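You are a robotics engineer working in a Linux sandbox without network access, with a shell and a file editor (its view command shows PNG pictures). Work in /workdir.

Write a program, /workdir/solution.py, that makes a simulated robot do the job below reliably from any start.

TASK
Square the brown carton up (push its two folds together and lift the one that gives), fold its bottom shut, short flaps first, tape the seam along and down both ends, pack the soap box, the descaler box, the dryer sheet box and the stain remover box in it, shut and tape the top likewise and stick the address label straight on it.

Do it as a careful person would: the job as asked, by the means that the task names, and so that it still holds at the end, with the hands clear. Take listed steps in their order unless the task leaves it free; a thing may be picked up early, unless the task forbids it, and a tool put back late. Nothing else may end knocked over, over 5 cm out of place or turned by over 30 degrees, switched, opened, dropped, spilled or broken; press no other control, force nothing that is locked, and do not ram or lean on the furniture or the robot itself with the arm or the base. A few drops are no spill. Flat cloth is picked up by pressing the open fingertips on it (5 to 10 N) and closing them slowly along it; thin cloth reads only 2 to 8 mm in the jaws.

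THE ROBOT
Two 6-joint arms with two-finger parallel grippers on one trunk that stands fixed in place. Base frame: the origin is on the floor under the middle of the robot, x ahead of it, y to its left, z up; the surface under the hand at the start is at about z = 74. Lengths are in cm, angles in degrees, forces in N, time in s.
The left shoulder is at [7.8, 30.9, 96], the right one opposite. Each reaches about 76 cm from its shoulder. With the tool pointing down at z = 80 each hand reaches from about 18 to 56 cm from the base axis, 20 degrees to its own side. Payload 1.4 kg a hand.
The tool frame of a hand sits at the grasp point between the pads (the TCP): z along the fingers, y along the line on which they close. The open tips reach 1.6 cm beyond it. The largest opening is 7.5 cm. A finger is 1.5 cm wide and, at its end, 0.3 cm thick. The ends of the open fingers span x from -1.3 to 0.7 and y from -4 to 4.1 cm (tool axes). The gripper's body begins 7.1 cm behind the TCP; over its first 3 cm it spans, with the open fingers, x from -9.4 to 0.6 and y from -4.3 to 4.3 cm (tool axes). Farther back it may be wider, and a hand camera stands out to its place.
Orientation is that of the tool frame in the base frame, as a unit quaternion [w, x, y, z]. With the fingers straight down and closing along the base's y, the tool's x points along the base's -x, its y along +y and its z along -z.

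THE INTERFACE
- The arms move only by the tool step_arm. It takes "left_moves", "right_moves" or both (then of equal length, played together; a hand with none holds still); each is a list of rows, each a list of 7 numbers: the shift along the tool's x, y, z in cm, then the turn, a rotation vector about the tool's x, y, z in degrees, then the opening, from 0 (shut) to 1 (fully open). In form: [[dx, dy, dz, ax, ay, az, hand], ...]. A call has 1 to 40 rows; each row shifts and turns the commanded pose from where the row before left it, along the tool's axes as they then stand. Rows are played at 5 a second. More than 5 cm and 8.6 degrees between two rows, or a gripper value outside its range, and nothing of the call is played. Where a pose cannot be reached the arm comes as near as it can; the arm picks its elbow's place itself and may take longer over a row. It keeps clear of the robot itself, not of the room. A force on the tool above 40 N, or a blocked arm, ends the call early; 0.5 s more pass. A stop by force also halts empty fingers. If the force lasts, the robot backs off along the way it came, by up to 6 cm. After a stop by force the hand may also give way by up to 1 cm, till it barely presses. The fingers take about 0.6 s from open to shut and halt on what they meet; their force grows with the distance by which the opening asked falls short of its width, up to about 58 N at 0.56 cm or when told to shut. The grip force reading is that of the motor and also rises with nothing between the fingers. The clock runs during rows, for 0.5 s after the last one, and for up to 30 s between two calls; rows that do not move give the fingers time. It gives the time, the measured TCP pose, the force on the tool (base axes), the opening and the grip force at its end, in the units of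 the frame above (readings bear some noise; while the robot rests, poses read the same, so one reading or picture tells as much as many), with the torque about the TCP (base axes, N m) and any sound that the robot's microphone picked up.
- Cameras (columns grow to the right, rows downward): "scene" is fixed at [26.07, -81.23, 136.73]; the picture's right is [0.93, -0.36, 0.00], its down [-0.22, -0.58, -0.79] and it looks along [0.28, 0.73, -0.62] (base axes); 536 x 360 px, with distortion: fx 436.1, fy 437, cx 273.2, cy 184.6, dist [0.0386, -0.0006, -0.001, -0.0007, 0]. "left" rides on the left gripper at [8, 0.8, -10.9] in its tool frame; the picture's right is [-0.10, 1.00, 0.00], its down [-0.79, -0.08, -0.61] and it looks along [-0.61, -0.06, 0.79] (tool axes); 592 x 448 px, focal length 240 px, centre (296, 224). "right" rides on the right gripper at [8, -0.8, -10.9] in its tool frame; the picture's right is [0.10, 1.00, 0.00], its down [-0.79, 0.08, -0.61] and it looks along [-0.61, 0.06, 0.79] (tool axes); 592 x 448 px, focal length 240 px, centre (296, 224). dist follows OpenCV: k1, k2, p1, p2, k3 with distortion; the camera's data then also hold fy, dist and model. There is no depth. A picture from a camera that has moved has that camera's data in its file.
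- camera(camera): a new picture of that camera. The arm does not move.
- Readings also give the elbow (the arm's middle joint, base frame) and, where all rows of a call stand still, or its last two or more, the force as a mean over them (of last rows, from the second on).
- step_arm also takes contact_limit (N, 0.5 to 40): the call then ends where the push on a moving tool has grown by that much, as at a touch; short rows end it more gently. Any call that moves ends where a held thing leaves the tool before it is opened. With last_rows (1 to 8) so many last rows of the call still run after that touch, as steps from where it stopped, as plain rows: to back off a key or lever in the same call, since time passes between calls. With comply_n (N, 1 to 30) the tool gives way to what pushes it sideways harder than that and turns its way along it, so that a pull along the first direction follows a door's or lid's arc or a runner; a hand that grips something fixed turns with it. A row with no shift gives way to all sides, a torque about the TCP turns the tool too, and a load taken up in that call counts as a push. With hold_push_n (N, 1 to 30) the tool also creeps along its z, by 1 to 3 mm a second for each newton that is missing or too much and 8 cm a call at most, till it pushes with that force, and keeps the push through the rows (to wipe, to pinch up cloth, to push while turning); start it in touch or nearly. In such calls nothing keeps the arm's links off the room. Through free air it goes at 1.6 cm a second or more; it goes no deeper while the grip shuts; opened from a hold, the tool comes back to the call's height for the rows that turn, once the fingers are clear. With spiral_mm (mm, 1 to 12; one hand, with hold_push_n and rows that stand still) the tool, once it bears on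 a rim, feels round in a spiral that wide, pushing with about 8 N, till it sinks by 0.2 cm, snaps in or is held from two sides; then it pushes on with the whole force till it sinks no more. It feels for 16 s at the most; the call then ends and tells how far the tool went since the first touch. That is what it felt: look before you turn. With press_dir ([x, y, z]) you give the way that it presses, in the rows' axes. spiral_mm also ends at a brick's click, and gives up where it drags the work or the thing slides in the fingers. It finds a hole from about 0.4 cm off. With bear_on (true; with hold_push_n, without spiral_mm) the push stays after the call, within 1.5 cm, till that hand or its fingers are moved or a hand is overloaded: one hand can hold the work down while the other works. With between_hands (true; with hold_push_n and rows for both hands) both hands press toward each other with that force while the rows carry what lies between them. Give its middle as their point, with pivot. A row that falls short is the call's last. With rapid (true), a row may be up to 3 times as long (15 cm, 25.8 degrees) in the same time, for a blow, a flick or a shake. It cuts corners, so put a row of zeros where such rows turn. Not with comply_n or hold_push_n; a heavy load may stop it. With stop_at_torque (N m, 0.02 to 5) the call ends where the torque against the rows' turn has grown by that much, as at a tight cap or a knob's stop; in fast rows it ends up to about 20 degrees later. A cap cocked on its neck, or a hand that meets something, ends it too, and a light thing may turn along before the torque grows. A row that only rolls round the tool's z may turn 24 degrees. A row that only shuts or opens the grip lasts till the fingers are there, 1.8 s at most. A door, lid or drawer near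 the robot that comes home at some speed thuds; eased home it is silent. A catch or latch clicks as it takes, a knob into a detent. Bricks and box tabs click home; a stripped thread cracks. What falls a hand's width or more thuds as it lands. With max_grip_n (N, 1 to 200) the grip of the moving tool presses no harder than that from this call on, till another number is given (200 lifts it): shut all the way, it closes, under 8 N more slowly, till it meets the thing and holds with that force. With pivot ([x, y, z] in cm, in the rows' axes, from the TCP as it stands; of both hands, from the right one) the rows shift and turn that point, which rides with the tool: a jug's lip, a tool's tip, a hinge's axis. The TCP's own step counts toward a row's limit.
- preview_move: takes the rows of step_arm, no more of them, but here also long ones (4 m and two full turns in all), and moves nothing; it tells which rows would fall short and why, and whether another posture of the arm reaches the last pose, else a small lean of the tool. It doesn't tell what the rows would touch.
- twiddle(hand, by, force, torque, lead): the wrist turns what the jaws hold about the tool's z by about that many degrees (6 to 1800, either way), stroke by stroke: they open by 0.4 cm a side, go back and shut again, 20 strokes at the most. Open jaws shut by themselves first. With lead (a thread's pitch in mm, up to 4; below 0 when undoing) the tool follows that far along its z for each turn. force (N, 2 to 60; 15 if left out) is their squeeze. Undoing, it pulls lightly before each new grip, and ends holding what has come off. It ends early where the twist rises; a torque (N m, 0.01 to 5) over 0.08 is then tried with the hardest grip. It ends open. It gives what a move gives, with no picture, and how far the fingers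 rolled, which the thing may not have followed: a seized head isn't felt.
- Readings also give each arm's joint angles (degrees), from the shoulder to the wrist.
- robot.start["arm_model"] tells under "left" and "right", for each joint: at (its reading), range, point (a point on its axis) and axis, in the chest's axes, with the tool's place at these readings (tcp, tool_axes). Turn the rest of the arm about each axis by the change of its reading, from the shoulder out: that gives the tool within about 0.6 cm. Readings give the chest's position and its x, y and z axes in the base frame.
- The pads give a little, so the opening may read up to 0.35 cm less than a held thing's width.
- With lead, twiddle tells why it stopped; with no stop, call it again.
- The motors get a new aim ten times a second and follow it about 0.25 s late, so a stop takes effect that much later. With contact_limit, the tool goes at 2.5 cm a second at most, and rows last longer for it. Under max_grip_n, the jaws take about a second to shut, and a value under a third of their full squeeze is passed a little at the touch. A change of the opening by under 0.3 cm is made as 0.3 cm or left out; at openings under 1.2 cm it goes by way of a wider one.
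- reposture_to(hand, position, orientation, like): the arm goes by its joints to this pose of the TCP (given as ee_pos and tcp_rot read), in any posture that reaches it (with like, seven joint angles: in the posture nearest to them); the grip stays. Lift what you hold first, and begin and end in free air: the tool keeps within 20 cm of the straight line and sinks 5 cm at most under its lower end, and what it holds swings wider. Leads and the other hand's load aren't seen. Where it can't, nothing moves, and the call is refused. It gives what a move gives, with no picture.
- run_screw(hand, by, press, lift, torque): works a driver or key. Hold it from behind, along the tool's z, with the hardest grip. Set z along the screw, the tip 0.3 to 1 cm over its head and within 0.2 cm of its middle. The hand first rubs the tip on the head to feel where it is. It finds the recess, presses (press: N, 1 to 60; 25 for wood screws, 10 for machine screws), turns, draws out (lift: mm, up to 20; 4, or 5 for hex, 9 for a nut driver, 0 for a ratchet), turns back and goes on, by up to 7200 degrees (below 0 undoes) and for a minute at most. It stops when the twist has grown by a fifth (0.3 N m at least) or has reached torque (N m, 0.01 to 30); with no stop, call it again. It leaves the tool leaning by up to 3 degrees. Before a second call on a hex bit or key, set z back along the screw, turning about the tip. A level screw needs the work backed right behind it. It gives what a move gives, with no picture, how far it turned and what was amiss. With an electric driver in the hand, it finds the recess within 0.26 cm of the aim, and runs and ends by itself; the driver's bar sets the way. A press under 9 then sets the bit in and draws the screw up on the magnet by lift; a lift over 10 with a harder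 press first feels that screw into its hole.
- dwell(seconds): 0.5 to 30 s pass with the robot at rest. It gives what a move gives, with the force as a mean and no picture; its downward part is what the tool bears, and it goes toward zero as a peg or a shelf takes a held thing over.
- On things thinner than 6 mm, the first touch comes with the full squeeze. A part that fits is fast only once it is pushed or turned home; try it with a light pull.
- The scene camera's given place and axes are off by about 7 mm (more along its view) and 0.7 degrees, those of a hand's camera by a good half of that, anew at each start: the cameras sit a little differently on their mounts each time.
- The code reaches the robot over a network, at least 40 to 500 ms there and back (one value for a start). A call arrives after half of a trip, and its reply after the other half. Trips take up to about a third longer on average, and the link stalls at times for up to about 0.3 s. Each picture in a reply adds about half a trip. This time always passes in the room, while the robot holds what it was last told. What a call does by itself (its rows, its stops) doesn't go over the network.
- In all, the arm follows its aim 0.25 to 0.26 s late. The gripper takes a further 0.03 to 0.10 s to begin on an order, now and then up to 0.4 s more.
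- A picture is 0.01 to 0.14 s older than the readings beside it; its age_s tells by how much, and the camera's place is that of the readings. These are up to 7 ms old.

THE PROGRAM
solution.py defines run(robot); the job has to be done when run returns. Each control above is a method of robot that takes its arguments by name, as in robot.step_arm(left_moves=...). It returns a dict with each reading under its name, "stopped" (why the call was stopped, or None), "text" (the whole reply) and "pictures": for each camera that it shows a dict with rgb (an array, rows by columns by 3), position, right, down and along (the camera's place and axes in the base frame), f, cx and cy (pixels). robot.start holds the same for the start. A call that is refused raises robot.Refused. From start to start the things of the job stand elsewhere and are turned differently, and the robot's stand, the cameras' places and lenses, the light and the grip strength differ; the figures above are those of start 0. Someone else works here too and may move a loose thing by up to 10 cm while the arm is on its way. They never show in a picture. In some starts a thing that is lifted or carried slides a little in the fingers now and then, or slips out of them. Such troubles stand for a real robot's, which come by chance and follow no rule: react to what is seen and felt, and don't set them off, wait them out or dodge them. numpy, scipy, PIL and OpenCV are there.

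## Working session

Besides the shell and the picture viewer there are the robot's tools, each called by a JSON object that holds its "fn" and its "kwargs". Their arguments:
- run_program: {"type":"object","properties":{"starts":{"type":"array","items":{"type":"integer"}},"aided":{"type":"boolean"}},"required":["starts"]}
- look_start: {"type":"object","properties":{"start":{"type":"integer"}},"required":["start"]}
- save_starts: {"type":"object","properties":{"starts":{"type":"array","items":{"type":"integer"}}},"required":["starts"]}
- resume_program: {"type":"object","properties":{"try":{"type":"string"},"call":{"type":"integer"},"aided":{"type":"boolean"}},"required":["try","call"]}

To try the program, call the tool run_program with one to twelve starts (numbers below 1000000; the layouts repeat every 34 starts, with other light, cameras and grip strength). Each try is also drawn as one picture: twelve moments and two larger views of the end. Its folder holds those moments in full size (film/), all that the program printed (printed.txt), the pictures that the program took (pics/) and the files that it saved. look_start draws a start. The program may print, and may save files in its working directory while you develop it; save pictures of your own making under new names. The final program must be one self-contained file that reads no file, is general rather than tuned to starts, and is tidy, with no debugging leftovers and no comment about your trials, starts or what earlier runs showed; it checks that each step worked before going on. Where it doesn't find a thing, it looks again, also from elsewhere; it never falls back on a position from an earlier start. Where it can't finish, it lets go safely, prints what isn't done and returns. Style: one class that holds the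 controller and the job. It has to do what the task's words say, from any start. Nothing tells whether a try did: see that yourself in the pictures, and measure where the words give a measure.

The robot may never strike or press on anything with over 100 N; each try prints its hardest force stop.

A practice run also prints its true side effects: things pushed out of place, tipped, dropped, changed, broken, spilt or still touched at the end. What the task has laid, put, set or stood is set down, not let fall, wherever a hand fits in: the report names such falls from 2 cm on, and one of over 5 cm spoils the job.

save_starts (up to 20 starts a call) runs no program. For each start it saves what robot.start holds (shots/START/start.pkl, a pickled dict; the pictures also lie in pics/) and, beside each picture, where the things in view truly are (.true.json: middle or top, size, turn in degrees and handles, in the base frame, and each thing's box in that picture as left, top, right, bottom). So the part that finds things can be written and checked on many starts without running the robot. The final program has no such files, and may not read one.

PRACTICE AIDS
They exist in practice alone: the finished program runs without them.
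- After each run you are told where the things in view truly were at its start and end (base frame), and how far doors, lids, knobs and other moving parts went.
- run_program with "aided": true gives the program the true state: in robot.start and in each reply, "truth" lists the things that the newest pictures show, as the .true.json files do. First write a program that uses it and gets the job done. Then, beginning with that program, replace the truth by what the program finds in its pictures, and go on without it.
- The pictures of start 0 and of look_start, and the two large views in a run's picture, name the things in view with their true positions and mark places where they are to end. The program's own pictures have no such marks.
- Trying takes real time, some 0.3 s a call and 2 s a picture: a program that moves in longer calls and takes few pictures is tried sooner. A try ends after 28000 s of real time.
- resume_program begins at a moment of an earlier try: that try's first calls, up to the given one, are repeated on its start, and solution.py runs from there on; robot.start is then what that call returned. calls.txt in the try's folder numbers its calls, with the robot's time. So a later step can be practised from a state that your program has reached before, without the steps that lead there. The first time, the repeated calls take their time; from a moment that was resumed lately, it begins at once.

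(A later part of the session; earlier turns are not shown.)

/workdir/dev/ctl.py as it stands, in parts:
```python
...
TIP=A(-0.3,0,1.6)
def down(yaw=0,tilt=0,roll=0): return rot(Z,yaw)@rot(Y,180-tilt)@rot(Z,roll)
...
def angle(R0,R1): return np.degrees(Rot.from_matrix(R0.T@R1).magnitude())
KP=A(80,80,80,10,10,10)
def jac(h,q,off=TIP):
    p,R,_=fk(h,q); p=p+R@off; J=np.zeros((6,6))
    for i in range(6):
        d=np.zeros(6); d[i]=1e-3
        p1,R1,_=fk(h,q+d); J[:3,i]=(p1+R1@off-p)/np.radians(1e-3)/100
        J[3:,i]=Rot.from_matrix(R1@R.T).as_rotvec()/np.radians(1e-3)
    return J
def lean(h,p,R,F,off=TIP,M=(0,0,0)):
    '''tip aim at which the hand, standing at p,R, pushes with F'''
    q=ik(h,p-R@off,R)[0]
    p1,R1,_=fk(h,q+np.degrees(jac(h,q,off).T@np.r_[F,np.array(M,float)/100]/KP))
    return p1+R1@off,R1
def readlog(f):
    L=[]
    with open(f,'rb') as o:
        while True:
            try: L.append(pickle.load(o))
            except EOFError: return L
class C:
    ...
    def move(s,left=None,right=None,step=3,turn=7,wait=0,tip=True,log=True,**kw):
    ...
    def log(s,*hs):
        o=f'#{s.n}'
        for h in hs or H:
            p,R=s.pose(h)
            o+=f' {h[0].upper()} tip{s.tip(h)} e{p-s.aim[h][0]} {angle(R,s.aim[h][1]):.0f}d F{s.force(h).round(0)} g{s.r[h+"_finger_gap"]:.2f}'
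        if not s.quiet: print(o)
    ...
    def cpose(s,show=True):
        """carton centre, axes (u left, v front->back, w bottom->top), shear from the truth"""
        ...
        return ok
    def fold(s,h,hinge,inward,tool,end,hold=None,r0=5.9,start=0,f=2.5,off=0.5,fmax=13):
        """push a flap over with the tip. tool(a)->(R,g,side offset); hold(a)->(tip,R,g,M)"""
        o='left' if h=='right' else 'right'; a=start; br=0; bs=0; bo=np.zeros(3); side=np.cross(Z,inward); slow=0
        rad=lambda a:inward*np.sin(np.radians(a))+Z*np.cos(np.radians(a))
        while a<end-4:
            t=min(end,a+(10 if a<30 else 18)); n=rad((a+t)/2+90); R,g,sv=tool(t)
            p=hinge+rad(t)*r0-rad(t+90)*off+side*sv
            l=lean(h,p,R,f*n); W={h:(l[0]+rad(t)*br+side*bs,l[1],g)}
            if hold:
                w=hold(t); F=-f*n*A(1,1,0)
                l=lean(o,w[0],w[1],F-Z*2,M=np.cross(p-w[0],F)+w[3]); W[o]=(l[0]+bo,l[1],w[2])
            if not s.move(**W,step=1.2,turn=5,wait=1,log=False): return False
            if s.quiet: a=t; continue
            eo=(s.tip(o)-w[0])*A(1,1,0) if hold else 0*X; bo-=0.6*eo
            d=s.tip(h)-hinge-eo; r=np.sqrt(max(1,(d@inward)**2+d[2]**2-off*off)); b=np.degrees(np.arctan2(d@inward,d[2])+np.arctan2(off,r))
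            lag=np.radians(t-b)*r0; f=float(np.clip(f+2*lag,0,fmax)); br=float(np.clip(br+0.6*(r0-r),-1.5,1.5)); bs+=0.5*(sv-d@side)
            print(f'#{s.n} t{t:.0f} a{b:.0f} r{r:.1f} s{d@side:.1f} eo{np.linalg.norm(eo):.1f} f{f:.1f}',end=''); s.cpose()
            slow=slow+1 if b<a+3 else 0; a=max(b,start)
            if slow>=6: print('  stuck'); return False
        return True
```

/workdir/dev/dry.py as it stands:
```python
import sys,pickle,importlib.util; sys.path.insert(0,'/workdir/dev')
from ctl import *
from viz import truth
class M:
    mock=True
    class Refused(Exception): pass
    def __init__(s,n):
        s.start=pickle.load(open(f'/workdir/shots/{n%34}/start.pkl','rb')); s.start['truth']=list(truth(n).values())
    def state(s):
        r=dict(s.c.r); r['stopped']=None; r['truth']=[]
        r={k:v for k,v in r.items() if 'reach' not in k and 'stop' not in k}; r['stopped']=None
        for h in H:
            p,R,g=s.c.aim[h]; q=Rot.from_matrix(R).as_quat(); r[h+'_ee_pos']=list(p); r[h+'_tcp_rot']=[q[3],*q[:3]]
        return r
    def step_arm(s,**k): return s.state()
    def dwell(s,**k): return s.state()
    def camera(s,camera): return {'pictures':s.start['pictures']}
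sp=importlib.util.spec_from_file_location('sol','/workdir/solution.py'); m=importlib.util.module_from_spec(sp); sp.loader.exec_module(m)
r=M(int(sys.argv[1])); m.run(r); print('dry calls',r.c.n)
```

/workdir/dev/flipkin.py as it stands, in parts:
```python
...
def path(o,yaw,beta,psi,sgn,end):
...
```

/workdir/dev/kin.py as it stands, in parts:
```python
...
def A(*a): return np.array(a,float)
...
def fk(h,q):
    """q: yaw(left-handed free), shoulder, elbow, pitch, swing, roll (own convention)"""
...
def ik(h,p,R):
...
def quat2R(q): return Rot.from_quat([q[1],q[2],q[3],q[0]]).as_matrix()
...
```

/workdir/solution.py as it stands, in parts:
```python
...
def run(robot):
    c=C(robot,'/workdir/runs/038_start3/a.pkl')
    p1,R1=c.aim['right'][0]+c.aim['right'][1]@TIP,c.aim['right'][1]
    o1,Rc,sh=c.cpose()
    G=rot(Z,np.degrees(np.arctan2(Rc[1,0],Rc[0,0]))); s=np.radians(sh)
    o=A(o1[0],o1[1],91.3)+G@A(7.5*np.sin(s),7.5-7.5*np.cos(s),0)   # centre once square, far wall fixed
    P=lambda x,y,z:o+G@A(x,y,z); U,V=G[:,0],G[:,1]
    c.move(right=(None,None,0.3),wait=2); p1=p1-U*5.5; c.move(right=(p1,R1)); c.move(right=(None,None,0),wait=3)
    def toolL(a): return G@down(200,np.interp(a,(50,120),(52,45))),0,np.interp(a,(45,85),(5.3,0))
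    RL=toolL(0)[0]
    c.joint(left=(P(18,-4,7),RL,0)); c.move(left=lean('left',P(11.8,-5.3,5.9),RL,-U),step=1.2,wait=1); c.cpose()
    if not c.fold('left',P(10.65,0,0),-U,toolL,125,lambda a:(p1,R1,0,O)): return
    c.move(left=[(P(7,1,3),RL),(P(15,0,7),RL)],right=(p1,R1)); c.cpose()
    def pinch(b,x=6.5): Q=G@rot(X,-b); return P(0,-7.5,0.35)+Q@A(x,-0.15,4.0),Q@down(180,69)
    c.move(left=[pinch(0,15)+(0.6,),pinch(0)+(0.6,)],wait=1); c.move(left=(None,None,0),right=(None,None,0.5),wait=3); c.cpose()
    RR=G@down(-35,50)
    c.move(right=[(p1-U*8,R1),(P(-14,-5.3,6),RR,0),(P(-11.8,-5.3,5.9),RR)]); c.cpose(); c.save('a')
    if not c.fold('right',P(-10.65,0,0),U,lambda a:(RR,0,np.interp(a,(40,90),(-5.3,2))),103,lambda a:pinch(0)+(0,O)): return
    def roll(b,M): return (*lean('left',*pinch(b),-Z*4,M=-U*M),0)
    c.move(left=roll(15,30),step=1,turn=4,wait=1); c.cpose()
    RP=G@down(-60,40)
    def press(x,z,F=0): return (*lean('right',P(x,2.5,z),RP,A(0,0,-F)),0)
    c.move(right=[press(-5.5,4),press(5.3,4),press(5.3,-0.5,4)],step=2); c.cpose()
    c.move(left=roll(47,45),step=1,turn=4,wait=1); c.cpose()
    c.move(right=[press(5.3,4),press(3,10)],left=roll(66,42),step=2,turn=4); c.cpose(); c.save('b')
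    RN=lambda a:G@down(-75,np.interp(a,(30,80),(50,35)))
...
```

View /workdir/tmp/m.png

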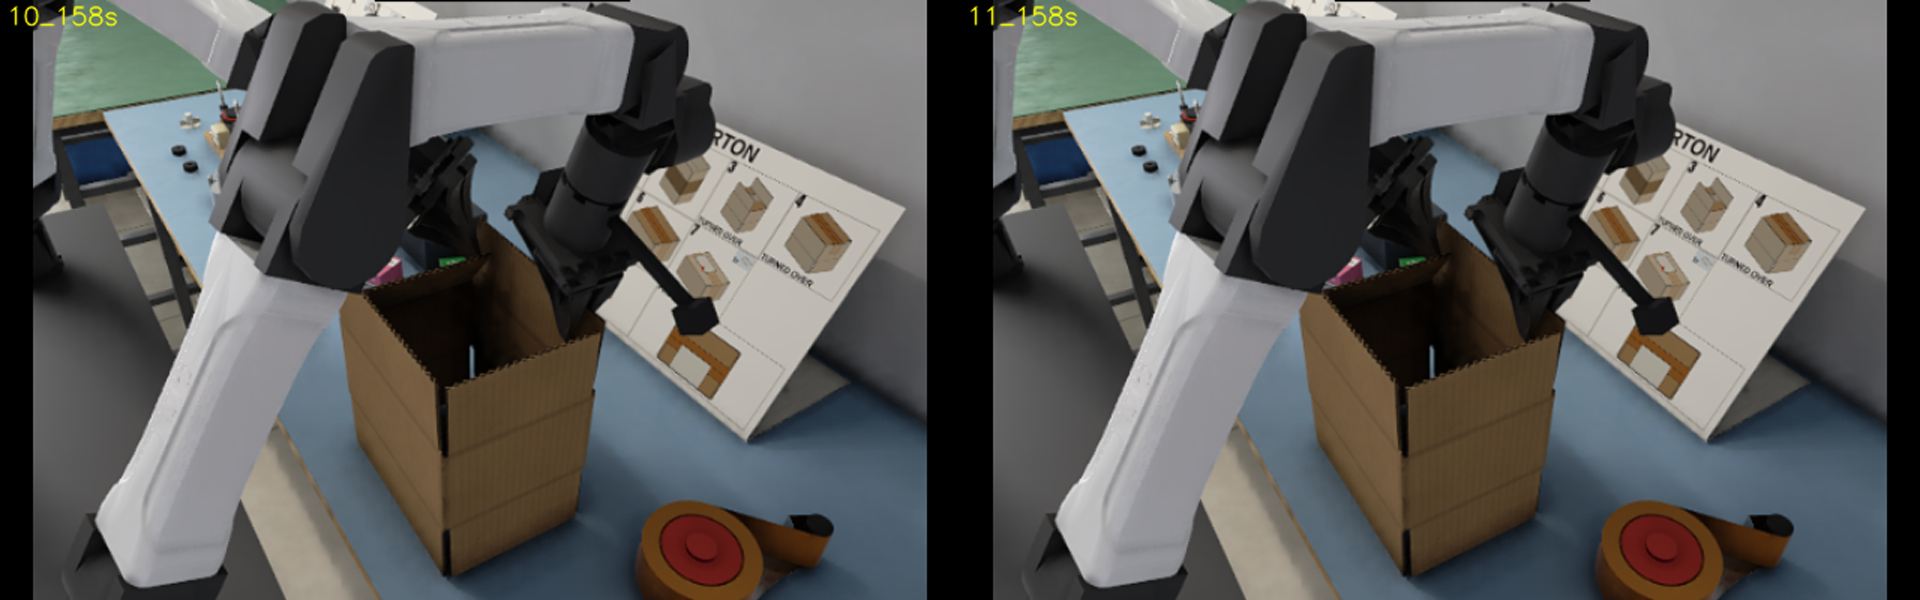

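```bash
cd /workdir
python - <<'E'
s=open('dev/ctl.py').read()
s=s.replace("""            slow=slow+1 if b<a+3 else 0; a=max(b,start)
""","""            slow=slow+1 if b<a+3 else 0; a=max(b,start)
            if f>ease and a>30 and a>eased+8:
                eased=a; l=lean(h,hinge+rad(a)*r0-rad(a+90)*off+side*sv,R,2*inward); W[h]=(l[0]+rad(a)*br+side*bs,l[1],g)
                s.move(**W,step=2,wait=2,log=False); f-=2; print('  ease',end=''); s.cpose()
""")
s=s.replace("off=0.5,fmax=13):","off=0.5,fmax=12,ease=9.5):").replace("slow=0\n        rad","slow=0; eased=0\n        rad")
open('dev/ctl.py','w').write(s)
s=open('solution.py').read()
s=s.replace("G@down(200,np.interp(a,(50,120),(52,45))),0,np.interp(a,(45,85),(5.3,0))","G@down(200,np.interp(a,(25,70),(52,33))),0,np.interp(a,(40,80),(4.2,0))")
s=s.replace("P(11.8,-5.3,5.9),RL","P(11.8,-4.2,5.9),RL")
s=s.replace("lambda a:(RR,0,np.interp(a,(40,90),(-5.3,2)))","lambda a:(G@down(-35,np.interp(a,(25,70),(50,33))),0,np.interp(a,(40,90),(-4.5,2)))").replace("-5.3,6),RR","-4.5,6),RR").replace("-5.3,5.9),RR","-4.5,5.9),RR")
open('solution.py','w').write(s)
E
python dev/dry.py 3
```

```text
dry calls 102
```

{"fn": "resume_program", "kwargs": {"try": "038_start3", "call": 62, "aided": true}}

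```text
start 3: the program ran to its end; ended at 205 s after 41 calls; force stops 0; side effects: parcel left bottom is still touched; parcel back bottom is still touched; picture: runs/042_start3/film.png
truly, at the start (base frame, cm): brown carton middle [42.4, -1.5, 74.2], turned -90.0 degrees; soap box middle [29.6, 16.2, 75.6], turned 169.0 degrees; brown carton inside top [37.9, -1.5, 81.8], turned -90.0 degrees; descaler box middle [44.7, 35.2, 76.1], turned 68.0 degrees; dryer sheet box middle [46.5, 22.9, 75.8], turned 116.0 degrees; stain remover box middle [57.9, 13.4, 75.8], turned -13.0 degrees; address label middle [56.9, 25.5, 81.5], turned -90.0 degrees; brown carton back bottom flap middle [33.5, -16.5, 75.1], turned to 0.0 degrees (shut 90.0, open 0.0); brown carton front bottom flap middle [33.5, -1.5, 74.2], turned to 0.0 degrees (shut 90.0, open 0.0); brown carton left bottom flap middle [33.9, 1.5, 74.8], turned to 0.0 degrees (shut 90.0, open 0.0); brown carton right bottom flap middle [33.9, -19.5, 74.4], turned to -0.0 degrees (shut 90.0, open 0.0); brown carton back wall middle [42.4, -16.5, 75.1], turned to 178.0 degrees (shut 90.0, open 0.0); brown carton left wall middle [42.4, 1.5, 74.8], turned to 2.0 degrees (shut 90.0, open 0.0); brown carton right wall middle [42.4, -19.5, 74.4], turned to 2.0 degrees (shut 90.0, open 0.0); brown carton back top flap middle [51.3, -16.5, 75.1], turned to 0.0 degrees (shut 90.0, open 0.0); brown carton front top flap middle [51.3, -1.5, 74.2], turned to 0.0 degrees (shut 90.0, open 0.0)
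truly, at the end (base frame, cm): brown carton middle [31.3, -19.4, 86.6], turned -130.0 degrees; soap box middle [29.4, 17.0, 75.6], turned 176.0 degrees; brown carton inside top [37.2, -24.4, 91.1], turned -130.0 degrees; descaler box middle [44.7, 35.2, 76.1], turned 68.0 degrees; dryer sheet box middle [46.5, 22.9, 75.8], turned 116.0 degrees; stain remover box middle [58.2, 14.2, 75.8], turned -23.0 degrees; address label middle [56.9, 25.5, 81.5], turned -90.0 degrees; brown carton left bottom flap middle [45.7, -10.6, 95.1], turned to -2.8 degrees (shut 90.0, open 0.0); brown carton left wall middle [45.7, -10.8, 86.6], turned to 134.8 degrees (shut 90.0, open 0.0); brown carton back bottom flap middle [46.2, -18.2, 95.5], turned to 6.7 degrees (shut 90.0, open 0.0); brown carton right bottom flap middle [32.1, -27.2, 95.1], turned to -0.9 degrees (shut 90.0, open 0.0); brown carton front bottom flap middle [31.3, -19.4, 95.5], turned to -0.4 degrees (shut 90.0, open 0.0); brown carton back wall middle [46.5, -18.5, 86.6], turned to 45.2 degrees (shut 90.0, open 0.0); brown carton right wall middle [32.2, -27.2, 86.6], turned to 134.8 degrees (shut 90.0, open 0.0); brown carton left top flap middle [45.7, -10.9, 78.2], turned to 1.3 degrees (shut 90.0, open 0.0); brown carton back top flap middle [46.6, -18.6, 77.8], turned to -1.9 degrees (shut 90.0, open 0.0)
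truly, parts that move: brown carton back bottom flap turns from 90 (shut) to 0 (open) degrees: 0 at the start, -3.6 to 7.1 on the way, 6.7 at the end; brown carton front bottom flap turns from 90 (shut) to 0 (open) degrees: 0 at the start, -0.4 to 0.3 on the way, -0.4 at the end; brown carton left bottom flap turns from 90 (shut) to 0 (open) degrees: 0 at the start, -3.1 to 14 on the way, -2.8 at the end; brown carton right bottom flap turns from 90 (shut) to 0 (open) degrees: -0 at the start, -0.9 to -0 on the way, -0.9 at the end; brown carton back wall turns from 90 (shut) to 0 (open) degrees: 178 at the start, 45 to 178 on the way, 45.2 at the end; brown carton left wall turns from 90 (shut) to 0 (open) degrees: 2 at the start, 2 to 135 on the way, 134.8 at the end; brown carton right wall turns from 90 (shut) to 0 (open) degrees: 2 at the start, 2 to 135 on the way, 134.8 at the end; brown carton back top flap turns from 90 (shut) to 0 (open) degrees: 0 at the start, -1.9 to 1.3 on the way, -1.9 at the end
 86.6] y89 uz0 w-90 sh23 lB:9
#76 t76 a65 r3.9 s0.9 eo0.6 f10.3  C[ 40.2 -20.3  86.6] y89 uz0 w-90 sh24 bB:-3 lB:11
#77 t83 a72 r3.8 s0.6 eo0.6 f12.0  C[ 40.2 -20.2  86.6] y89 uz0 w-90 sh24 bB:-3 lB:12
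  !! 78 arms 0.8
  ease  C[ 40.  -20.2  86.6] y89 uz0 w-90 sh25 bB:-3 lB:12
  !! 79 arms 1.0
#79 t90 a76 r3.8 s0.6 eo0.5 f12.0  C[ 39.9 -20.2  86.6] y89 uz0 w-90 sh25 bB:-3 lB:12
#80 t94 a92 r3.2 s-0.1 eo0.4 f12.0  C[ 40.  -20.2  86.6] y89 uz0 w-90 sh25 bB:-3 lB:12
  !! 81 arms 1.0
  ease  C[ 40.  -20.2  86.6] y89 uz0 w-90 sh26 bB:-4 lB:12
#82 t110 a101 r3.0 s0.0 eo0.6 f11.9  C[ 40.2 -20.3  86.6] y89 uz0 w-90 sh25 bB:-3 lB:12
  ease  C[ 40.2 -20.8  86.6] y88 uz0 w-90 sh25 bB:-4 lB:12
#84 t119 a104 r3.2 s0.3 eo1.3 f12.0  C[ 40.2 -20.9  86.6] y88 uz0 w-90 sh25 bB:-4 lB:13
#85 t122 a118 r2.7 s0.0 eo1.3 f12.0  C[ 40.3 -20.9  86.6] y88 uz0 w-90 sh25 bB:-3 lB:12
  ease  C[ 40.3 -21.6  86.6] y88 uz0 w-90 sh25 bB:-3 lB:12
#87 t125 a130 r2.6 s0.1 eo2.0 f8.9  C[ 40.4 -21.6  86.6] y88 uz0 w-90 sh25 bB:-3 lB:11
#88 L tip[40.6 -0.8 98.5] e[0.3 0.1 0.2] 0d F[ 2. -1. -0.] g0.00 R tip[ 47.4 -22.3  95.1] e[ 0.  -0.7  0. ] 3d F[ 1. -0.  1.] g0.29
  C[ 39.7 -16.4  87.4] y89 uz4 w-91 sh-3 
#89 L tip[48.9 -7.5 95.7] e[1.  2.  0.1] 2d F[2. 4. 0.] g4.49
#90 L tip[47.8 -8.9 95.7] e[-0.1  0.6  0. ] 0d F[-0.  1. -0.] g0.00 R tip[ 47.5 -21.7  95. ] e[ 0.1 -0.2 -0.1] 1d F[-0.  0.  0.] g3.79
  C[ 40.1 -18.1  86.6] y87 uz0 w-90 sh-7 
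#91 R tip[ 44.2 -28.3  96.9] e[-0.2 -0.4 -0.2] 1d F[ 0. -2.  2.] g0.28
  C[ 42.5 -17.7  87.7] y52 uz7 w-90 sh3 
CKPT a call 91
#92 t10 a7 r5.6 s-3.7 eo0.7 f3.1  C[ 41.2 -16.8  87.7] y53 uz7 w-92 sh16 
#93 t17 a16 r5.7 s-3.9 eo0.5 f3.3  C[ 41.1 -17.1  87.6] y52 uz6 w-92 sh23 
#94 t26 a26 r5.9 s-4.6 eo0.2 f3.4  C[ 41.3 -17.5  87.4] y52 uz5 w-93 sh31 
#95 t36 a36 r6.4 s-5.0 eo0.1 f3.3  C[ 41.4 -18.   87. ] y52 uz2 w-92 sh39 
#96 t54 a42 r6.6 s-5.0 eo0.5 f5.8  C[ 41.4 -18.   86.6] y52 uz0 w-90 sh43 
#97 t60 a44 r6.7 s-4.2 eo0.3 f9.2  C[ 41.1 -18.   86.6] y51 uz0 w-90 sh43 bB:5
#98 t62 a45 r6.7 s-3.2 eo0.1 f12.0  C[ 40.8 -18.1  86.7] y51 uz0 w-90 sh43 bB:7 lB:-3
  ease  C[ 39.1 -19.1  86.6] y51 uz0 w-90 sh42 bB:5
#100 t63 a44 r6.5 s-1.8 eo0.7 f12.0  C[ 39.  -19.   86.6] y50 uz0 w-90 sh43 bB:6 lB:-3
#101 t62 a44 r6.5 s-1.8 eo0.7 f12.0  C[ 39.  -19.   86.6] y50 uz0 w-90 sh43 bB:7 lB:-3
#102 t62 a44 r6.5 s-1.6 eo0.5 f12.0  C[ 38.9 -19.   86.6] y50 uz0 w-90 sh43 bB:7 lB:-3
#103 t62 a44 r6.5 s-1.7 eo0.6 f12.0  C[ 38.9 -19.   86.6] y50 uz0 w-90 sh43 bB:7 lB:-3
  stuck
```

```bash
cd /workdir; head -18 runs/042_start3/printed.txt
```

```text
  C[ 40.6 -13.4  86.7] y89 uz0 w-90 sh-20 
#63 R tip[ 47.4 -15.9  95. ] e[-0.1  0.1 -0.1] 0d F[ 1. -0.  1.] g2.30
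#64 R tip[ 47.6 -21.2  94.8] e[ 0.2  0.3 -0.3] 0d F[ 1.  1. -0.] g2.30
#65 R tip[ 47.4 -21.2  94.9] e[ 0.   0.3 -0.2] 0d F[-0.  0.  1.] g0.29
#66 L tip[44.4  2.5 98.5] e[0.1 0.5 0.2] 0d F[ 1.  0. -0.] g0.00
#67 L tip[44.4 -4.1 97.7] e[0.1 0.5 0.2] 0d F[-1.  1. -2.] g0.00
  C[ 40.3 -13.4  86.7] y89 uz-0 w-90 sh-20 
#68 t10 a11 r6.6 s4.9 eo0.5 f2.2  C[ 39.9 -14.   86.6] y90 uz-0 w-90 sh-16 lB:9
#69 t21 a14 r5.9 s4.7 eo0.2 f3.7  C[ 39.6 -14.7  86.6] y90 uz0 w-90 sh-12 lB:11
#70 t24 a21 r5.9 s4.5 eo0.3 f4.5  C[ 39.5 -15.5  86.7] y90 uz0 w-90 sh-7 lB:14
#71 t31 a32 r4.5 s2.8 eo0.2 f4.1  C[ 39.8 -18.2  86.7] y90 uz0 w-90 sh13 lB:9
#72 t50 a50 r3.5 s1.5 eo0.6 f4.1  C[ 40.2 -19.1  86.6] y89 uz0 w-90 sh16 lB:9
#73 t68 a54 r3.6 s1.5 eo0.8 f7.0  C[ 40.4 -20.3  86.6] y89 uz0 w-90 sh23 lB:9
#74 t72 a58 r3.7 s1.6 eo0.7 f9.9  C[ 40.3 -20.3  86.6] y89 uz0 w-90 sh23 lB:10
  ease  C[ 40.3 -20.3  86.6] y89 uz0 w-90 sh23 lB:9
#76 t76 a65 r3.9 s0.9 eo0.6 f10.3  C[ 40.2 -20.3  86.6] y89 uz0 w-90 sh24 bB:-3 lB:11
#77 t83 a72 r3.8 s0.6 eo0.6 f12.0  C[ 40.2 -20.2  86.6] y89 uz0 w-90 sh24 bB:-3 lB:12
  !! 78 arms 0.8
```

```bash
cd /workdir
python - <<'E'
s=open('solution.py').read()
s=s.replace("np.interp(a,(40,80),(4.2,0))","np.interp(a,(58,95),(5.5,0))")
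s=s.replace("P(11.8,-4.2,5.9),RL","P(11.8,-5.5,5.9),RL")
s=s.replace("p1=p1-U*5.5; c.move","p1=p1-U*5.0; R1=G@down(0,30); c.move")
s=s.replace("c.move(right=[(p1-U*8,R1),(P(-14,-4.5,6),RR,0),(P(-11.8,-4.5,5.9),RR)])","c.move(right=[(p1+Z*5-U*3,R1),(P(-14,-4,8.5),RR,0),(P(-11.8,-3,5.9),RR)])")
s=s.replace("np.interp(a,(40,90),(-4.5,2))","np.interp(a,(40,90),(-3,2))")
open('solution.py','w').write(s)
E
python dev/dry.py 3
```

```text
  !! 80 right margin -5.3 [  0.6  35.1  50.8  93.3 -30.  -88.3]
dry calls 102
```

{"fn": "resume_program", "kwargs": {"try": "038_start3", "call": 62, "aided": true}}

```text
start 3: the program ran to its end; ended at 166 s after 19 calls; force stops 0; side effects: parcel left bottom is still touched; parcel back bottom is still touched; picture: runs/043_start3/film.png
truly, at the start (base frame, cm): brown carton middle [42.4, -1.5, 74.2], turned -90.0 degrees; soap box middle [29.6, 16.2, 75.6], turned 169.0 degrees; brown carton inside top [37.9, -1.5, 81.8], turned -90.0 degrees; descaler box middle [44.7, 35.2, 76.1], turned 68.0 degrees; dryer sheet box middle [46.5, 22.9, 75.8], turned 116.0 degrees; stain remover box middle [57.9, 13.4, 75.8], turned -13.0 degrees; address label middle [56.9, 25.5, 81.5], turned -90.0 degrees; brown carton back bottom flap middle [33.5, -16.5, 75.1], turned to 0.0 degrees (shut 90.0, open 0.0); brown carton front bottom flap middle [33.5, -1.5, 74.2], turned to 0.0 degrees (shut 90.0, open 0.0); brown carton left bottom flap middle [33.9, 1.5, 74.8], turned to 0.0 degrees (shut 90.0, open 0.0); brown carton right bottom flap middle [33.9, -19.5, 74.4], turned to -0.0 degrees (shut 90.0, open 0.0); brown carton back wall middle [42.4, -16.5, 75.1], turned to 178.0 degrees (shut 90.0, open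 0.0); brown carton left wall middle [42.4, 1.5, 74.8], turned to 2.0 degrees (shut 90.0, open 0.0); brown carton right wall middle [42.4, -19.5, 74.4], turned to 2.0 degrees (shut 90.0, open 0.0); brown carton back top flap middle [51.3, -16.5, 75.1], turned to 0.0 degrees (shut 90.0, open 0.0); brown carton front top flap middle [51.3, -1.5, 74.2], turned to 0.0 degrees (shut 90.0, open 0.0)
truly, at the end (base frame, cm): brown carton middle [31.1, -15.9, 86.7], turned -91.0 degrees; soap box middle [29.4, 17.0, 75.6], turned 176.0 degrees; brown carton inside top [38.8, -16.0, 91.1], turned -91.0 degrees; descaler box middle [44.7, 35.2, 76.1], turned 68.0 degrees; dryer sheet box middle [46.5, 22.9, 75.8], turned 116.0 degrees; stain remover box middle [58.2, 14.2, 75.8], turned -23.0 degrees; address label middle [56.9, 25.5, 81.5], turned -90.0 degrees; brown carton left bottom flap middle [38.8, -9.2, 90.9], turned to 95.9 degrees (shut 90.0, open 0.0); brown carton back bottom flap middle [46.8, -16.3, 95.5], turned to -5.4 degrees (shut 90.0, open 0.0); brown carton left wall middle [38.9, -5.4, 86.7], turned to 89.2 degrees (shut 90.0, open 0.0); brown carton right bottom flap middle [38.6, -26.8, 95.2], turned to -0.0 degrees (shut 90.0, open 0.0); brown carton back wall middle [46.4, -16.3, 86.7], turned to 90.8 degrees (shut 90.0, open 0.0); brown carton front bottom flap middle [31.0, -15.9, 95.5], turned to -1.5 degrees (shut 90.0, open 0.0); brown carton right wall middle [38.6, -26.8, 86.7], turned to 89.2 degrees (shut 90.0, open 0.0); brown carton left top flap middle [38.9, -5.5, 78.2], turned to 1.3 degrees (shut 90.0, open 0.0); brown carton back top flap middle [46.4, -16.3, 77.8], turned to 1.2 degrees (shut 90.0, open 0.0)
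truly, parts that move: brown carton back bottom flap turns from 90 (shut) to 0 (open) degrees: 0 at the start, -5.5 to 1.9 on the way, -5.4 at the end; brown carton front bottom flap turns from 90 (shut) to 0 (open) degrees: 0 at the start, -5.5 to 0.3 on the way, -1.5 at the end; brown carton left bottom flap turns from 90 (shut) to 0 (open) degrees: 0 at the start, 0 to 95.9 on the way, 95.9 at the end; brown carton right bottom flap turns from 90 (shut) to 0 (open) degrees: -0 at the start, -0 to -0 on the way, -0 at the end; brown carton back wall turns from 90 (shut) to 0 (open) degrees: 178 at the start, 90.7 to 178 on the way, 90.8 at the end; brown carton left wall turns from 90 (shut) to 0 (open) degrees: 2 at the start, 2 to 89.3 on the way, 89.2 at the end; brown carton right wall turns from 90 (shut) to 0 (open) degrees: 2 at the start, 2 to 89.3 on the way, 89.2 at the end; brown carton back top flap turns from 90 (shut) to 0 (open) degrees: 0 at the start, -3.8 to 1.2 on the way, 1.2 at the end
  C[ 40.6 -13.4  86.7] y89 uz0 w-90 sh-20 
#63 R tip[ 47.4 -15.9  95. ] e[-0.1  0.1 -0.1] 0d F[ 1. -0.  1.] g2.30
#64 R tip[ 47.7 -20.8  94.8] e[ 0.2  0.2 -0.3] 0d F[-2.  1. -0.] g2.30
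#65 R tip[ 47.5 -20.8  94.8] e[ 0.1  0.2 -0.3] 0d F[ 1. -0.  1.] g0.29
#66 L tip[44.6  2.4 98.7] e[0.2 0.4 0.4] 1d F[ 1. -1.  1.] g0.00
#67 L tip[45.6 -4.3 97.7] e[-0.   0.4  0.3] 0d F[-1.  1.  0.] g0.00
  C[ 40.4 -13.3  86.6] y88 uz-0 w-90 sh-19 
#68 t10 a10 r6.5 s5.9 eo0.4 f2.4  C[ 40.2 -13.6  86.6] y88 uz-0 w-90 sh-18 lB:8
#69 t20 a14 r6.0 s6.0 eo0.2 f3.8  C[ 40.1 -13.9  86.6] y88 uz-0 w-90 sh-16 lB:10
#70 t24 a17 r6.0 s6.0 eo0.2 f5.2  C[ 39.9 -14.3  86.6] y88 uz-0 w-90 sh-15 lB:12
#71 t27 a20 r6.0 s5.9 eo0.2 f6.6  C[ 39.8 -14.3  86.6] y88 uz-0 w-90 sh-15 lB:15
#72 t30 a26 r6.0 s5.7 eo0.2 f7.4  C[ 39.8 -14.6  86.6] y88 uz-0 w-90 sh-13 fB:-3 lB:20
#73 t36 a35 r6.0 s5.6 eo0.2 f7.7  C[ 39.7 -14.8  86.6] y89 uz0 w-90 sh-11 fB:-4 lB:29
#74 t53 a50 r6.0 s5.5 eo0.2 f8.2  C[ 39.5 -15.4  86.6] y89 uz0 w-90 sh-7 fB:-4 lB:46
#75 t68 a58 r5.9 s5.4 eo0.2 f10.4  C[ 39.4 -15.5  86.6] y89 uz0 w-90 sh-7 bB:-3 fB:-6 lB:53
  ease  C[ 39.2 -15.6  86.6] y89 uz0 w-90 sh-6 bB:-3 fB:-4 lB:50
#77 t76 a61 r6.0 s4.3 eo0.4 f11.4  C[ 39.2 -15.6  86.6] y89 uz0 w-90 sh-6 bB:-4 fB:-5 lB:58
#78 t79 a73 r6.0 s4.1 eo0.7 f12.0  C[ 38.8 -15.9  86.6] y89 uz0 w-90 sh-3 bB:-5 bt:-4 fB:-4 lB:72
  ease  C[ 38.7 -15.9  86.6] y90 uz-0 w-90 sh-3 bB:-5 lB:63
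#80 t91 a79 r5.7 s0.9 eo0.5 f12.0  C[ 38.8 -16.   86.6] y90 uz0 w-90 sh-2 bB:-6 lB:81
   {'stopped in row 4 (left hand)': 'the arm was blocked; the commanded pose is now the measured one'}
  STOP stopped in row 4 (left hand): the arm was blocked; the commanded pose is now the measured one
```

```bash
cd /workdir; head -32 runs/043_start3/printed.txt
```

```text
  C[ 40.6 -13.4  86.7] y89 uz0 w-90 sh-20 
#63 R tip[ 47.4 -15.9  95. ] e[-0.1  0.1 -0.1] 0d F[ 1. -0.  1.] g2.30
#64 R tip[ 47.7 -20.8  94.8] e[ 0.2  0.2 -0.3] 0d F[-2.  1. -0.] g2.30
#65 R tip[ 47.5 -20.8  94.8] e[ 0.1  0.2 -0.3] 0d F[ 1. -0.  1.] g0.29
#66 L tip[44.6  2.4 98.7] e[0.2 0.4 0.4] 1d F[ 1. -1.  1.] g0.00
#67 L tip[45.6 -4.3 97.7] e[-0.   0.4  0.3] 0d F[-1.  1.  0.] g0.00
  C[ 40.4 -13.3  86.6] y88 uz-0 w-90 sh-19 
#68 t10 a10 r6.5 s5.9 eo0.4 f2.4  C[ 40.2 -13.6  86.6] y88 uz-0 w-90 sh-18 lB:8
#69 t20 a14 r6.0 s6.0 eo0.2 f3.8  C[ 40.1 -13.9  86.6] y88 uz-0 w-90 sh-16 lB:10
#70 t24 a17 r6.0 s6.0 eo0.2 f5.2  C[ 39.9 -14.3  86.6] y88 uz-0 w-90 sh-15 lB:12
#71 t27 a20 r6.0 s5.9 eo0.2 f6.6  C[ 39.8 -14.3  86.6] y88 uz-0 w-90 sh-15 lB:15
#72 t30 a26 r6.0 s5.7 eo0.2 f7.4  C[ 39.8 -14.6  86.6] y88 uz-0 w-90 sh-13 fB:-3 lB:20
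#73 t36 a35 r6.0 s5.6 eo0.2 f7.7  C[ 39.7 -14.8  86.6] y89 uz0 w-90 sh-11 fB:-4 lB:29
#74 t53 a50 r6.0 s5.5 eo0.2 f8.2  C[ 39.5 -15.4  86.6] y89 uz0 w-90 sh-7 fB:-4 lB:46
#75 t68 a58 r5.9 s5.4 eo0.2 f10.4  C[ 39.4 -15.5  86.6] y89 uz0 w-90 sh-7 bB:-3 fB:-6 lB:53
  ease  C[ 39.2 -15.6  86.6] y89 uz0 w-90 sh-6 bB:-3 fB:-4 lB:50
#77 t76 a61 r6.0 s4.3 eo0.4 f11.4  C[ 39.2 -15.6  86.6] y89 uz0 w-90 sh-6 bB:-4 fB:-5 lB:58
#78 t79 a73 r6.0 s4.1 eo0.7 f12.0  C[ 38.8 -15.9  86.6] y89 uz0 w-90 sh-3 bB:-5 bt:-4 fB:-4 lB:72
  ease  C[ 38.7 -15.9  86.6] y90 uz-0 w-90 sh-3 bB:-5 lB:63
#80 t91 a79 r5.7 s0.9 eo0.5 f12.0  C[ 38.8 -16.   86.6] y90 uz0 w-90 sh-2 bB:-6 lB:81
   {'stopped in row 4 (left hand)': 'the arm was blocked; the commanded pose is now the measured one'}
  STOP stopped in row 4 (left hand): the arm was blocked; the commanded pose is now the measured one
```

```bash
cd /workdir; python - <<'E'
import sys; sys.path.insert(0,'dev')
from ctl import *
for n,aim,r in readlog('runs/043_start3/log.pkl')[-14:]:
    p,R=A(*r['left_ee_pos']),quat2R(r['left_tcp_rot'])
    q=ik('left',p,R)[0]; d=ik('left',*aim['left'][:2])[0]-q
    J=jac('left',q); W=np.linalg.solve(J.T,np.radians(d)*KP)
    print(n,r['left_force'],r['left_moment'],r['right_force'],d.round(1),(aim['left'][0]-p).round(1),round(angle(R,aim['left'][1])),W[:3].round(1),(W[3:]*100).round(0))
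E
```

```text
68 [0.6, 2.5, 0.3] [0.02, -0.01, 0.0] [0.2, -1.7, 1.9] [-1.2  0.6  0.  -1.2  1.4 -0.4] [-0.7 -1.3 -0.1] 2 [ 0.  -4.5 -1.3] [17. -1. 12.]
69 [-0.1, 2.7, 0.8] [0.01, 0.01, 0.04] [0.3, -1.2, 0.5] [-1.5  0.9  0.1 -1.2  2.  -0.9] [-1.1 -1.6 -0.5] 3 [ 0.4 -5.9 -2.1] [19.  9. 13.]
70 [1.3, 3.5, 1.5] [0.01, 0.02, 0.03] [2.4, -2.9, 0.8] [-1.7  0.9  0.6 -1.4  2.6 -0.5] [-1.5 -1.7 -0.6] 4 [-3.2 -3.9 -4.2] [-66. -72.  42.]
71 [1.1, 5.3, 2.2] [0.01, 0.02, 0.02] [-0.5, -3.3, 2.1] [-2.1  1.4 -0.  -0.5  3.3 -0.8] [-1.9 -2.1 -0.9] 5 [ 3.1 -9.3 -1.1] [102.  84. -33.]
72 [0.3, 6.2, 1.5] [-0.06, -0.01, 0.03] [-2.2, -4.4, 0.5] [-2.3  1.4  0.4 -0.5  3.7 -1. ] [-2.3 -2.2 -1.1] 6 [-0.1 -7.9 -3. ] [37. 20.  2.]
73 [2.8, 4.5, 4.1] [-0.04, 0.02, -0.01] [-1.7, -5.3, -0.1] [-2.2  1.5  0.8  0.1  3.4 -0.9] [-2.5 -1.9 -1.7] 6 [-2.5 -5.9 -4.6] [-13. -32.  24.]
74 [-2.0, 7.2, 2.9] [0.0, -0.01, 0.13] [-2.2, -3.3, 0.7] [-1.8  2.5  0.4  1.6  3.4 -0.8] [-2.6 -1.3 -2.6] 7 [  7.1 -11.5  -1. ] [216. 208. -70.]
75 [4.6, 4.0, 6.6] [-0.04, -0.07, 0.04] [-3.3, -1.9, 0.3] [-2.1  3.6  0.8  4.3  3.6 -1.2] [-3.8 -0.6 -4.3] 10 [ 10.9 -16.8  -0. ] [388. 352. -66.]
76 [1.6, 1.5, 0.9] [0.0, -0.11, 0.07] [-2.7, -1.5, 0.1] [-1.  -0.4  1.1  1.3  3.4 -0.7] [-2.1 -0.7 -0.4] 5 [-13.7   9.   -6.8] [-322. -286.   54.]
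77 [2.6, 3.6, 8.0] [0.02, -0.08, 0.0] [-3.6, -1.8, 0.2] [-2.   3.8  1.7  5.5  3.8 -1.5] [-4.4  0.2 -5.1] 12 [  4. -11.  -5.] [210. 182. -19.]
78 [5.2, 1.4, 10.4] [0.02, -0.07, 0.09] [-4.0, -2.5, -1.0] [-2.2  3.7  2.4  8.5  4.6 -2.2] [-5.9  1.2 -5.7] 16 [-2.4 -5.7 -7.7] [85. 68.  7.]
79 [1.7, 0.7, 1.4] [0.02, -0.09, 0.05] [-2.9, -2.2, -1.2] [-1.1  1.  -1.   3.5  3.1 -0.8] [-2.2 -0.5 -0.8] 5 [ 10.6 -14.5   7.6] [425. 368. -69.]
80 [4.4, -0.6, 8.9] [-0.02, -0.06, 0.02] [-2.0, -0.2, 2.1] [-1.5  3.8  2.8  9.1  2.8 -1.5] [-5.2  2.6 -5.9] 16 [-2.9 -2.9 -9.3] [46. 25.  9.]
81 [-0.8, -0.3, 1.5] [-0.03, -0.02, -0.02] [0.8, -0.5, 0.6] [-1.2  4.2  2.5 14.8  2.7 -2.1] [-6.5  4.7 -6.8] 22 [ 2.2 -7.3 -5. ] [268. 219. -11.]
```

```bash
cd /workdir
python - <<'E'
s=open('dev/ctl.py').read()
s=s.replace("""    p1,R1,_=fk(h,q+np.degrees(jac(h,q,off).T@np.r_[F,np.array(M,float)/100]/KP))""","""    d=np.degrees(jac(h,q,off).T@np.r_[F,np.array(M,float)/100]/KP)
    p1,R1,_=fk(h,q+d*min(1,cap/max(1e-6,np.abs(d).max())))""").replace("off=TIP,M=(0,0,0)):","off=TIP,M=(0,0,0),cap=30):")
s=s.replace("l=lean(h,p,R,f*n); W=","l=lean(h,p,R,f*n,cap=9); W=")
s=s.replace("if not s.move(**W,step=1.2,turn=5,wait=1,log=False): return False","if not s.move(**W,step=1.2,turn=5,wait=1,log=False): f-=3")
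open('dev/ctl.py','w').write(s)
s=open('solution.py').read()
s=s.replace("np.interp(a,(58,95),(5.5,0))","np.interp(a,(58,90),(5.5,3.2))").replace("(25,70),(52,33)","(25,70),(52,27)")
s=s.replace("c.move(right=[(p1+Z*5-U*3,R1),","c.move(right=[(p1+Z*2-U*1,G@down(-15,30)),(p1+Z*5-U*3,G@down(-35,35)),")
open('solution.py','w').write(s)
E
python dev/dry.py 3
```

```text
  !! 72 left margin -3.1 [-44.   60.9  21.9  71.6  13.6  24.1]
  !! 73 left margin 0.2 [-44.5  59.9  25.2  70.2  12.9  23.7]
dry calls 102
```

```bash
cd /workdir; sed -i 's/(25,70),(52,27)/(25,70),(52,33)/' solution.py; python dev/dry.py 3
```

```text
dry calls 102
```

{"fn": "resume_program", "kwargs": {"try": "038_start3", "call": 62, "aided": true}}

```text
start 3: the program ran to its end; ended at 204 s after 43 calls; force stops 0; side effects: parcel back bottom is still touched; picture: runs/044_start3/film.png
truly, at the start (base frame, cm): brown carton middle [42.4, -1.5, 74.2], turned -90.0 degrees; soap box middle [29.6, 16.2, 75.6], turned 169.0 degrees; brown carton inside top [37.9, -1.5, 81.8], turned -90.0 degrees; descaler box middle [44.7, 35.2, 76.1], turned 68.0 degrees; dryer sheet box middle [46.5, 22.9, 75.8], turned 116.0 degrees; stain remover box middle [57.9, 13.4, 75.8], turned -13.0 degrees; address label middle [56.9, 25.5, 81.5], turned -90.0 degrees; brown carton back bottom flap middle [33.5, -16.5, 75.1], turned to 0.0 degrees (shut 90.0, open 0.0); brown carton front bottom flap middle [33.5, -1.5, 74.2], turned to 0.0 degrees (shut 90.0, open 0.0); brown carton left bottom flap middle [33.9, 1.5, 74.8], turned to 0.0 degrees (shut 90.0, open 0.0); brown carton right bottom flap middle [33.9, -19.5, 74.4], turned to -0.0 degrees (shut 90.0, open 0.0); brown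 carton back wall middle [42.4, -16.5, 75.1], turned to 178.0 degrees (shut 90.0, open 0.0); brown carton left wall middle [42.4, 1.5, 74.8], turned to 2.0 degrees (shut 90.0, open 0.0); brown carton right wall middle [42.4, -19.5, 74.4], turned to 2.0 degrees (shut 90.0, open 0.0); brown carton back top flap middle [51.3, -16.5, 75.1], turned to 0.0 degrees (shut 90.0, open 0.0); brown carton front top flap middle [51.3, -1.5, 74.2], turned to 0.0 degrees (shut 90.0, open 0.0)
truly, at the end (base frame, cm): brown carton middle [49.8, -8.4, 77.2], turned -95.0 degrees; soap box middle [29.4, 17.0, 75.6], turned 176.0 degrees; brown carton inside top [47.9, -8.2, 85.8], turned -95.0 degrees; descaler box middle [44.7, 35.2, 76.1], turned 68.0 degrees; dryer sheet box middle [46.5, 22.9, 75.8], turned 116.0 degrees; stain remover box middle [58.2, 14.2, 75.8], turned -23.0 degrees; address label middle [56.9, 25.5, 81.5], turned -90.0 degrees; brown carton left bottom flap middle [46.9, -1.3, 86.1], turned to 68.5 degrees (shut 90.0, open 0.0); brown carton back bottom flap middle [46.0, -8.8, 94.8], turned to -5.0 degrees (shut 90.0, open 0.0); brown carton left wall middle [53.0, 1.7, 84.5], turned to 87.1 degrees (shut 90.0, open 0.0); brown carton back wall middle [54.3, -9.5, 91.8], turned to 92.9 degrees (shut 90.0, open 0.0); brown carton front bottom flap middle [41.4, -7.7, 79.7], turned to -1.4 degrees (shut 90.0, open 0.0); brown carton right bottom flap middle [45.0, -15.9, 86.7], turned to 55.6 degrees (shut 90.0, open 0.0); brown carton left top flap middle [61.1, 1.0, 82.0], turned to -0.5 degrees (shut 90.0, open 0.0); brown carton back top flap middle [62.8, -10.3, 89.2], turned to 0.3 degrees (shut 90.0, open 0.0); brown carton right wall middle [51.1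, -19.6, 84.5], turned to 87.1 degrees (shut 90.0, open 0.0)
truly, parts that move: brown carton back bottom flap turns from 90 (shut) to 0 (open) degrees: 0 at the start, -16.8 to 25.6 on the way, -5 at the end; brown carton front bottom flap turns from 90 (shut) to 0 (open) degrees: 0 at the start, -5 to 2.1 on the way, -1.4 at the end; brown carton left bottom flap turns from 90 (shut) to 0 (open) degrees: 0 at the start, 0 to 130.6 on the way, 68.5 at the end; brown carton right bottom flap turns from 90 (shut) to 0 (open) degrees: -0 at the start, -0 to 104.3 on the way, 55.6 at the end; brown carton back wall turns from 90 (shut) to 0 (open) degrees: 178 at the start, 89.2 to 178 on the way, 92.9 at the end; brown carton left wall turns from 90 (shut) to 0 (open) degrees: 2 at the start, 2 to 90.8 on the way, 87.1 at the end; brown carton right wall turns from 90 (shut) to 0 (open) degrees: 2 at the start, 2 to 90.8 on the way, 87.1 at the end; brown carton back top flap turns from 90 (shut) to 0 (open) degrees: 0 at the start, -1.9 to 1.7 on the way, 0.3 at the end
   94.9] e[-0.   0.  -0.2] 0d F[ 1.  0. -1.] g3.79
  C[ 40.6 -16.1  86.7] y90 uz0 w-90 sh-3 lB:69
#83 R tip[ 43.  -27.8  97.2] e[ 0.1 -0.  -0. ] 0d F[ 2. -1.  1.] g0.00
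  C[ 40.2 -16.2  86.7] y89 uz0 w-90 sh-3 lB:69
CKPT a call 83
#84 t10 a9 r6.0 s-3.3 eo0.3 f2.7  C[ 40.3 -16.3  86.6] y89 uz0 w-90 sh-3 lB:69 rB:12
#85 t19 a13 r5.9 s-3.3 eo0.2 f3.9  C[ 40.4 -16.3  86.7] y89 uz0 w-90 sh-3 lB:69 rB:16
#86 t23 a22 r5.9 s-3.1 eo0.1 f4.2  C[ 40.4 -16.3  86.7] y88 uz0 w-90 sh-3 lB:69 rB:23
#87 t32 a30 r5.8 s-3.1 eo0.1 f4.6  C[ 40.4 -16.3  86.6] y88 uz0 w-90 sh-3 lB:69 rB:31
#88 t40 a39 r5.7 s-3.1 eo0.1 f4.8  C[ 40.4 -16.3  86.6] y88 uz-0 w-90 sh-2 lB:69 rB:39
#89 t57 a51 r5.8 s-2.9 eo0.2 f6.0  C[ 40.2 -16.2  86.6] y88 uz-0 w-90 sh-3 lB:69 rB:50
#90 t69 a67 r6.2 s-0.8 eo0.2 f6.4  C[ 40.1 -16.2  86.6] y88 uz-0 w-90 sh-3 lB:69 rB:67
#91 t85 a85 r5.9 s1.4 eo0.2 f6.5  C[ 39.9 -16.3  86.6] y87 uz-0 w-90 sh-2 lB:69 rB:87
#92 t103 a100 r5.4 s1.8 eo0.2 f7.1  C[ 39.8 -16.3  86.6] y87 uz-0 w-90 sh-3 fB:-5 lB:69 rB:103
#93 L tip[46.3 -9.5 95.7] e[-0.1 -0.7  2.9] 5d F[ 1. -0.  5.] g0.28
  C[ 39.5 -16.3  86.6] y87 uz-0 w-90 sh-3 bB:14 fB:-5 ft:5 lB:69 rB:104
#94 R tip[ 39.4 -10.1  94.4] e[3.2 1.4 5.3] 12d F[-2. -6. 17.] g0.00
  C[ 39.9 -16.2  86.7] y88 uz-0 w-90 sh-2 bB:15 lB:71 rB:87
#95 L tip[43.3 -9.7 96. ] e[-1.  -1.   4.3] 10d F[-1.  2. 14.] g1.48
  C[ 37.4 -16.6  86.6] y91 uz-0 w-87 sh-3 bB:18 ft:18 lB:73 lt:-3 rB:88
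#96 L tip[ 42.7 -10.6  97.7] e[-0.7 -1.8  7.2] 12d F[-4.  3. 18.] g2.67 R tip[ 37.6 -12.9 100.8] e[-0.   0.1 -0.5] 0d F[-1.  0. -3.] g0.00
  C[ 38.8 -18.3  87.8] y97 uz-3 w-80 sh-3 bB:21 lB:74 lt:-10 rB:88
CKPT b call 96
#97 R tip[ 30.7 -17.9  99.2] e[0.6 0.8 1.3] 4d F[0. 1. 3.] g0.00
#98 t10 a45 r10.4 s2.9 eo5.5 f0.0  C[ 36.2 -19.7  88.3] y89 uz-3 w-74 sh-3 bB:26 lB:78 lt:-14 rB:88
#99 t63 a41 r2.6 s-2.0 eo2.3 f4.5  C[ 52.1 -15.5  86.5] y94 uz2 w-27 sh1 bB:-10 lB:69 rB:56
#100 t59 a65 r6.1 s-0.7 eo0.2 f3.2  C[ 50.8 -15.6  85.4] y92 uz4 w-19 sh-1 bB:-17 lB:69 rB:56
#101 t83 a93 r4.6 s-0.6 eo0.8 f1.1  C[ 51.3 -15.5  85.9] y93 uz3 w-22 sh-1 bB:-17 lB:69 rB:56
#102 L tip[ 46.7 -10.2  99.3] e[ 1.3 -0.7  4.2] 10d F[ 0. -1.  2.] g0.28 R tip[ 32.1 -19.1  99.8] e[ 0.1 -0.3 -0.4] 1d F[ 0. -0. -2.] g0.00
  C[ 51.7 -15.9  86.6] y97 uz3 w-27 sh-0 bB:-17 lB:69 rB:56
#103 L tip[45.9 -9.6 96.7] e[ 0.5 -0.1  1.7] 3d F[0. 0. 0.] g3.00
#104 L tip[46.1 -1.7 94.9] e[ 0.5  0.3 -0. ] 0d F[ 2. -1. -0.] g3.00
  C[52.1 -9.  84.5] y85 uz-0 w-17 sh-3 bB:-5 lB:68 rB:56
CKPT c call 105
```

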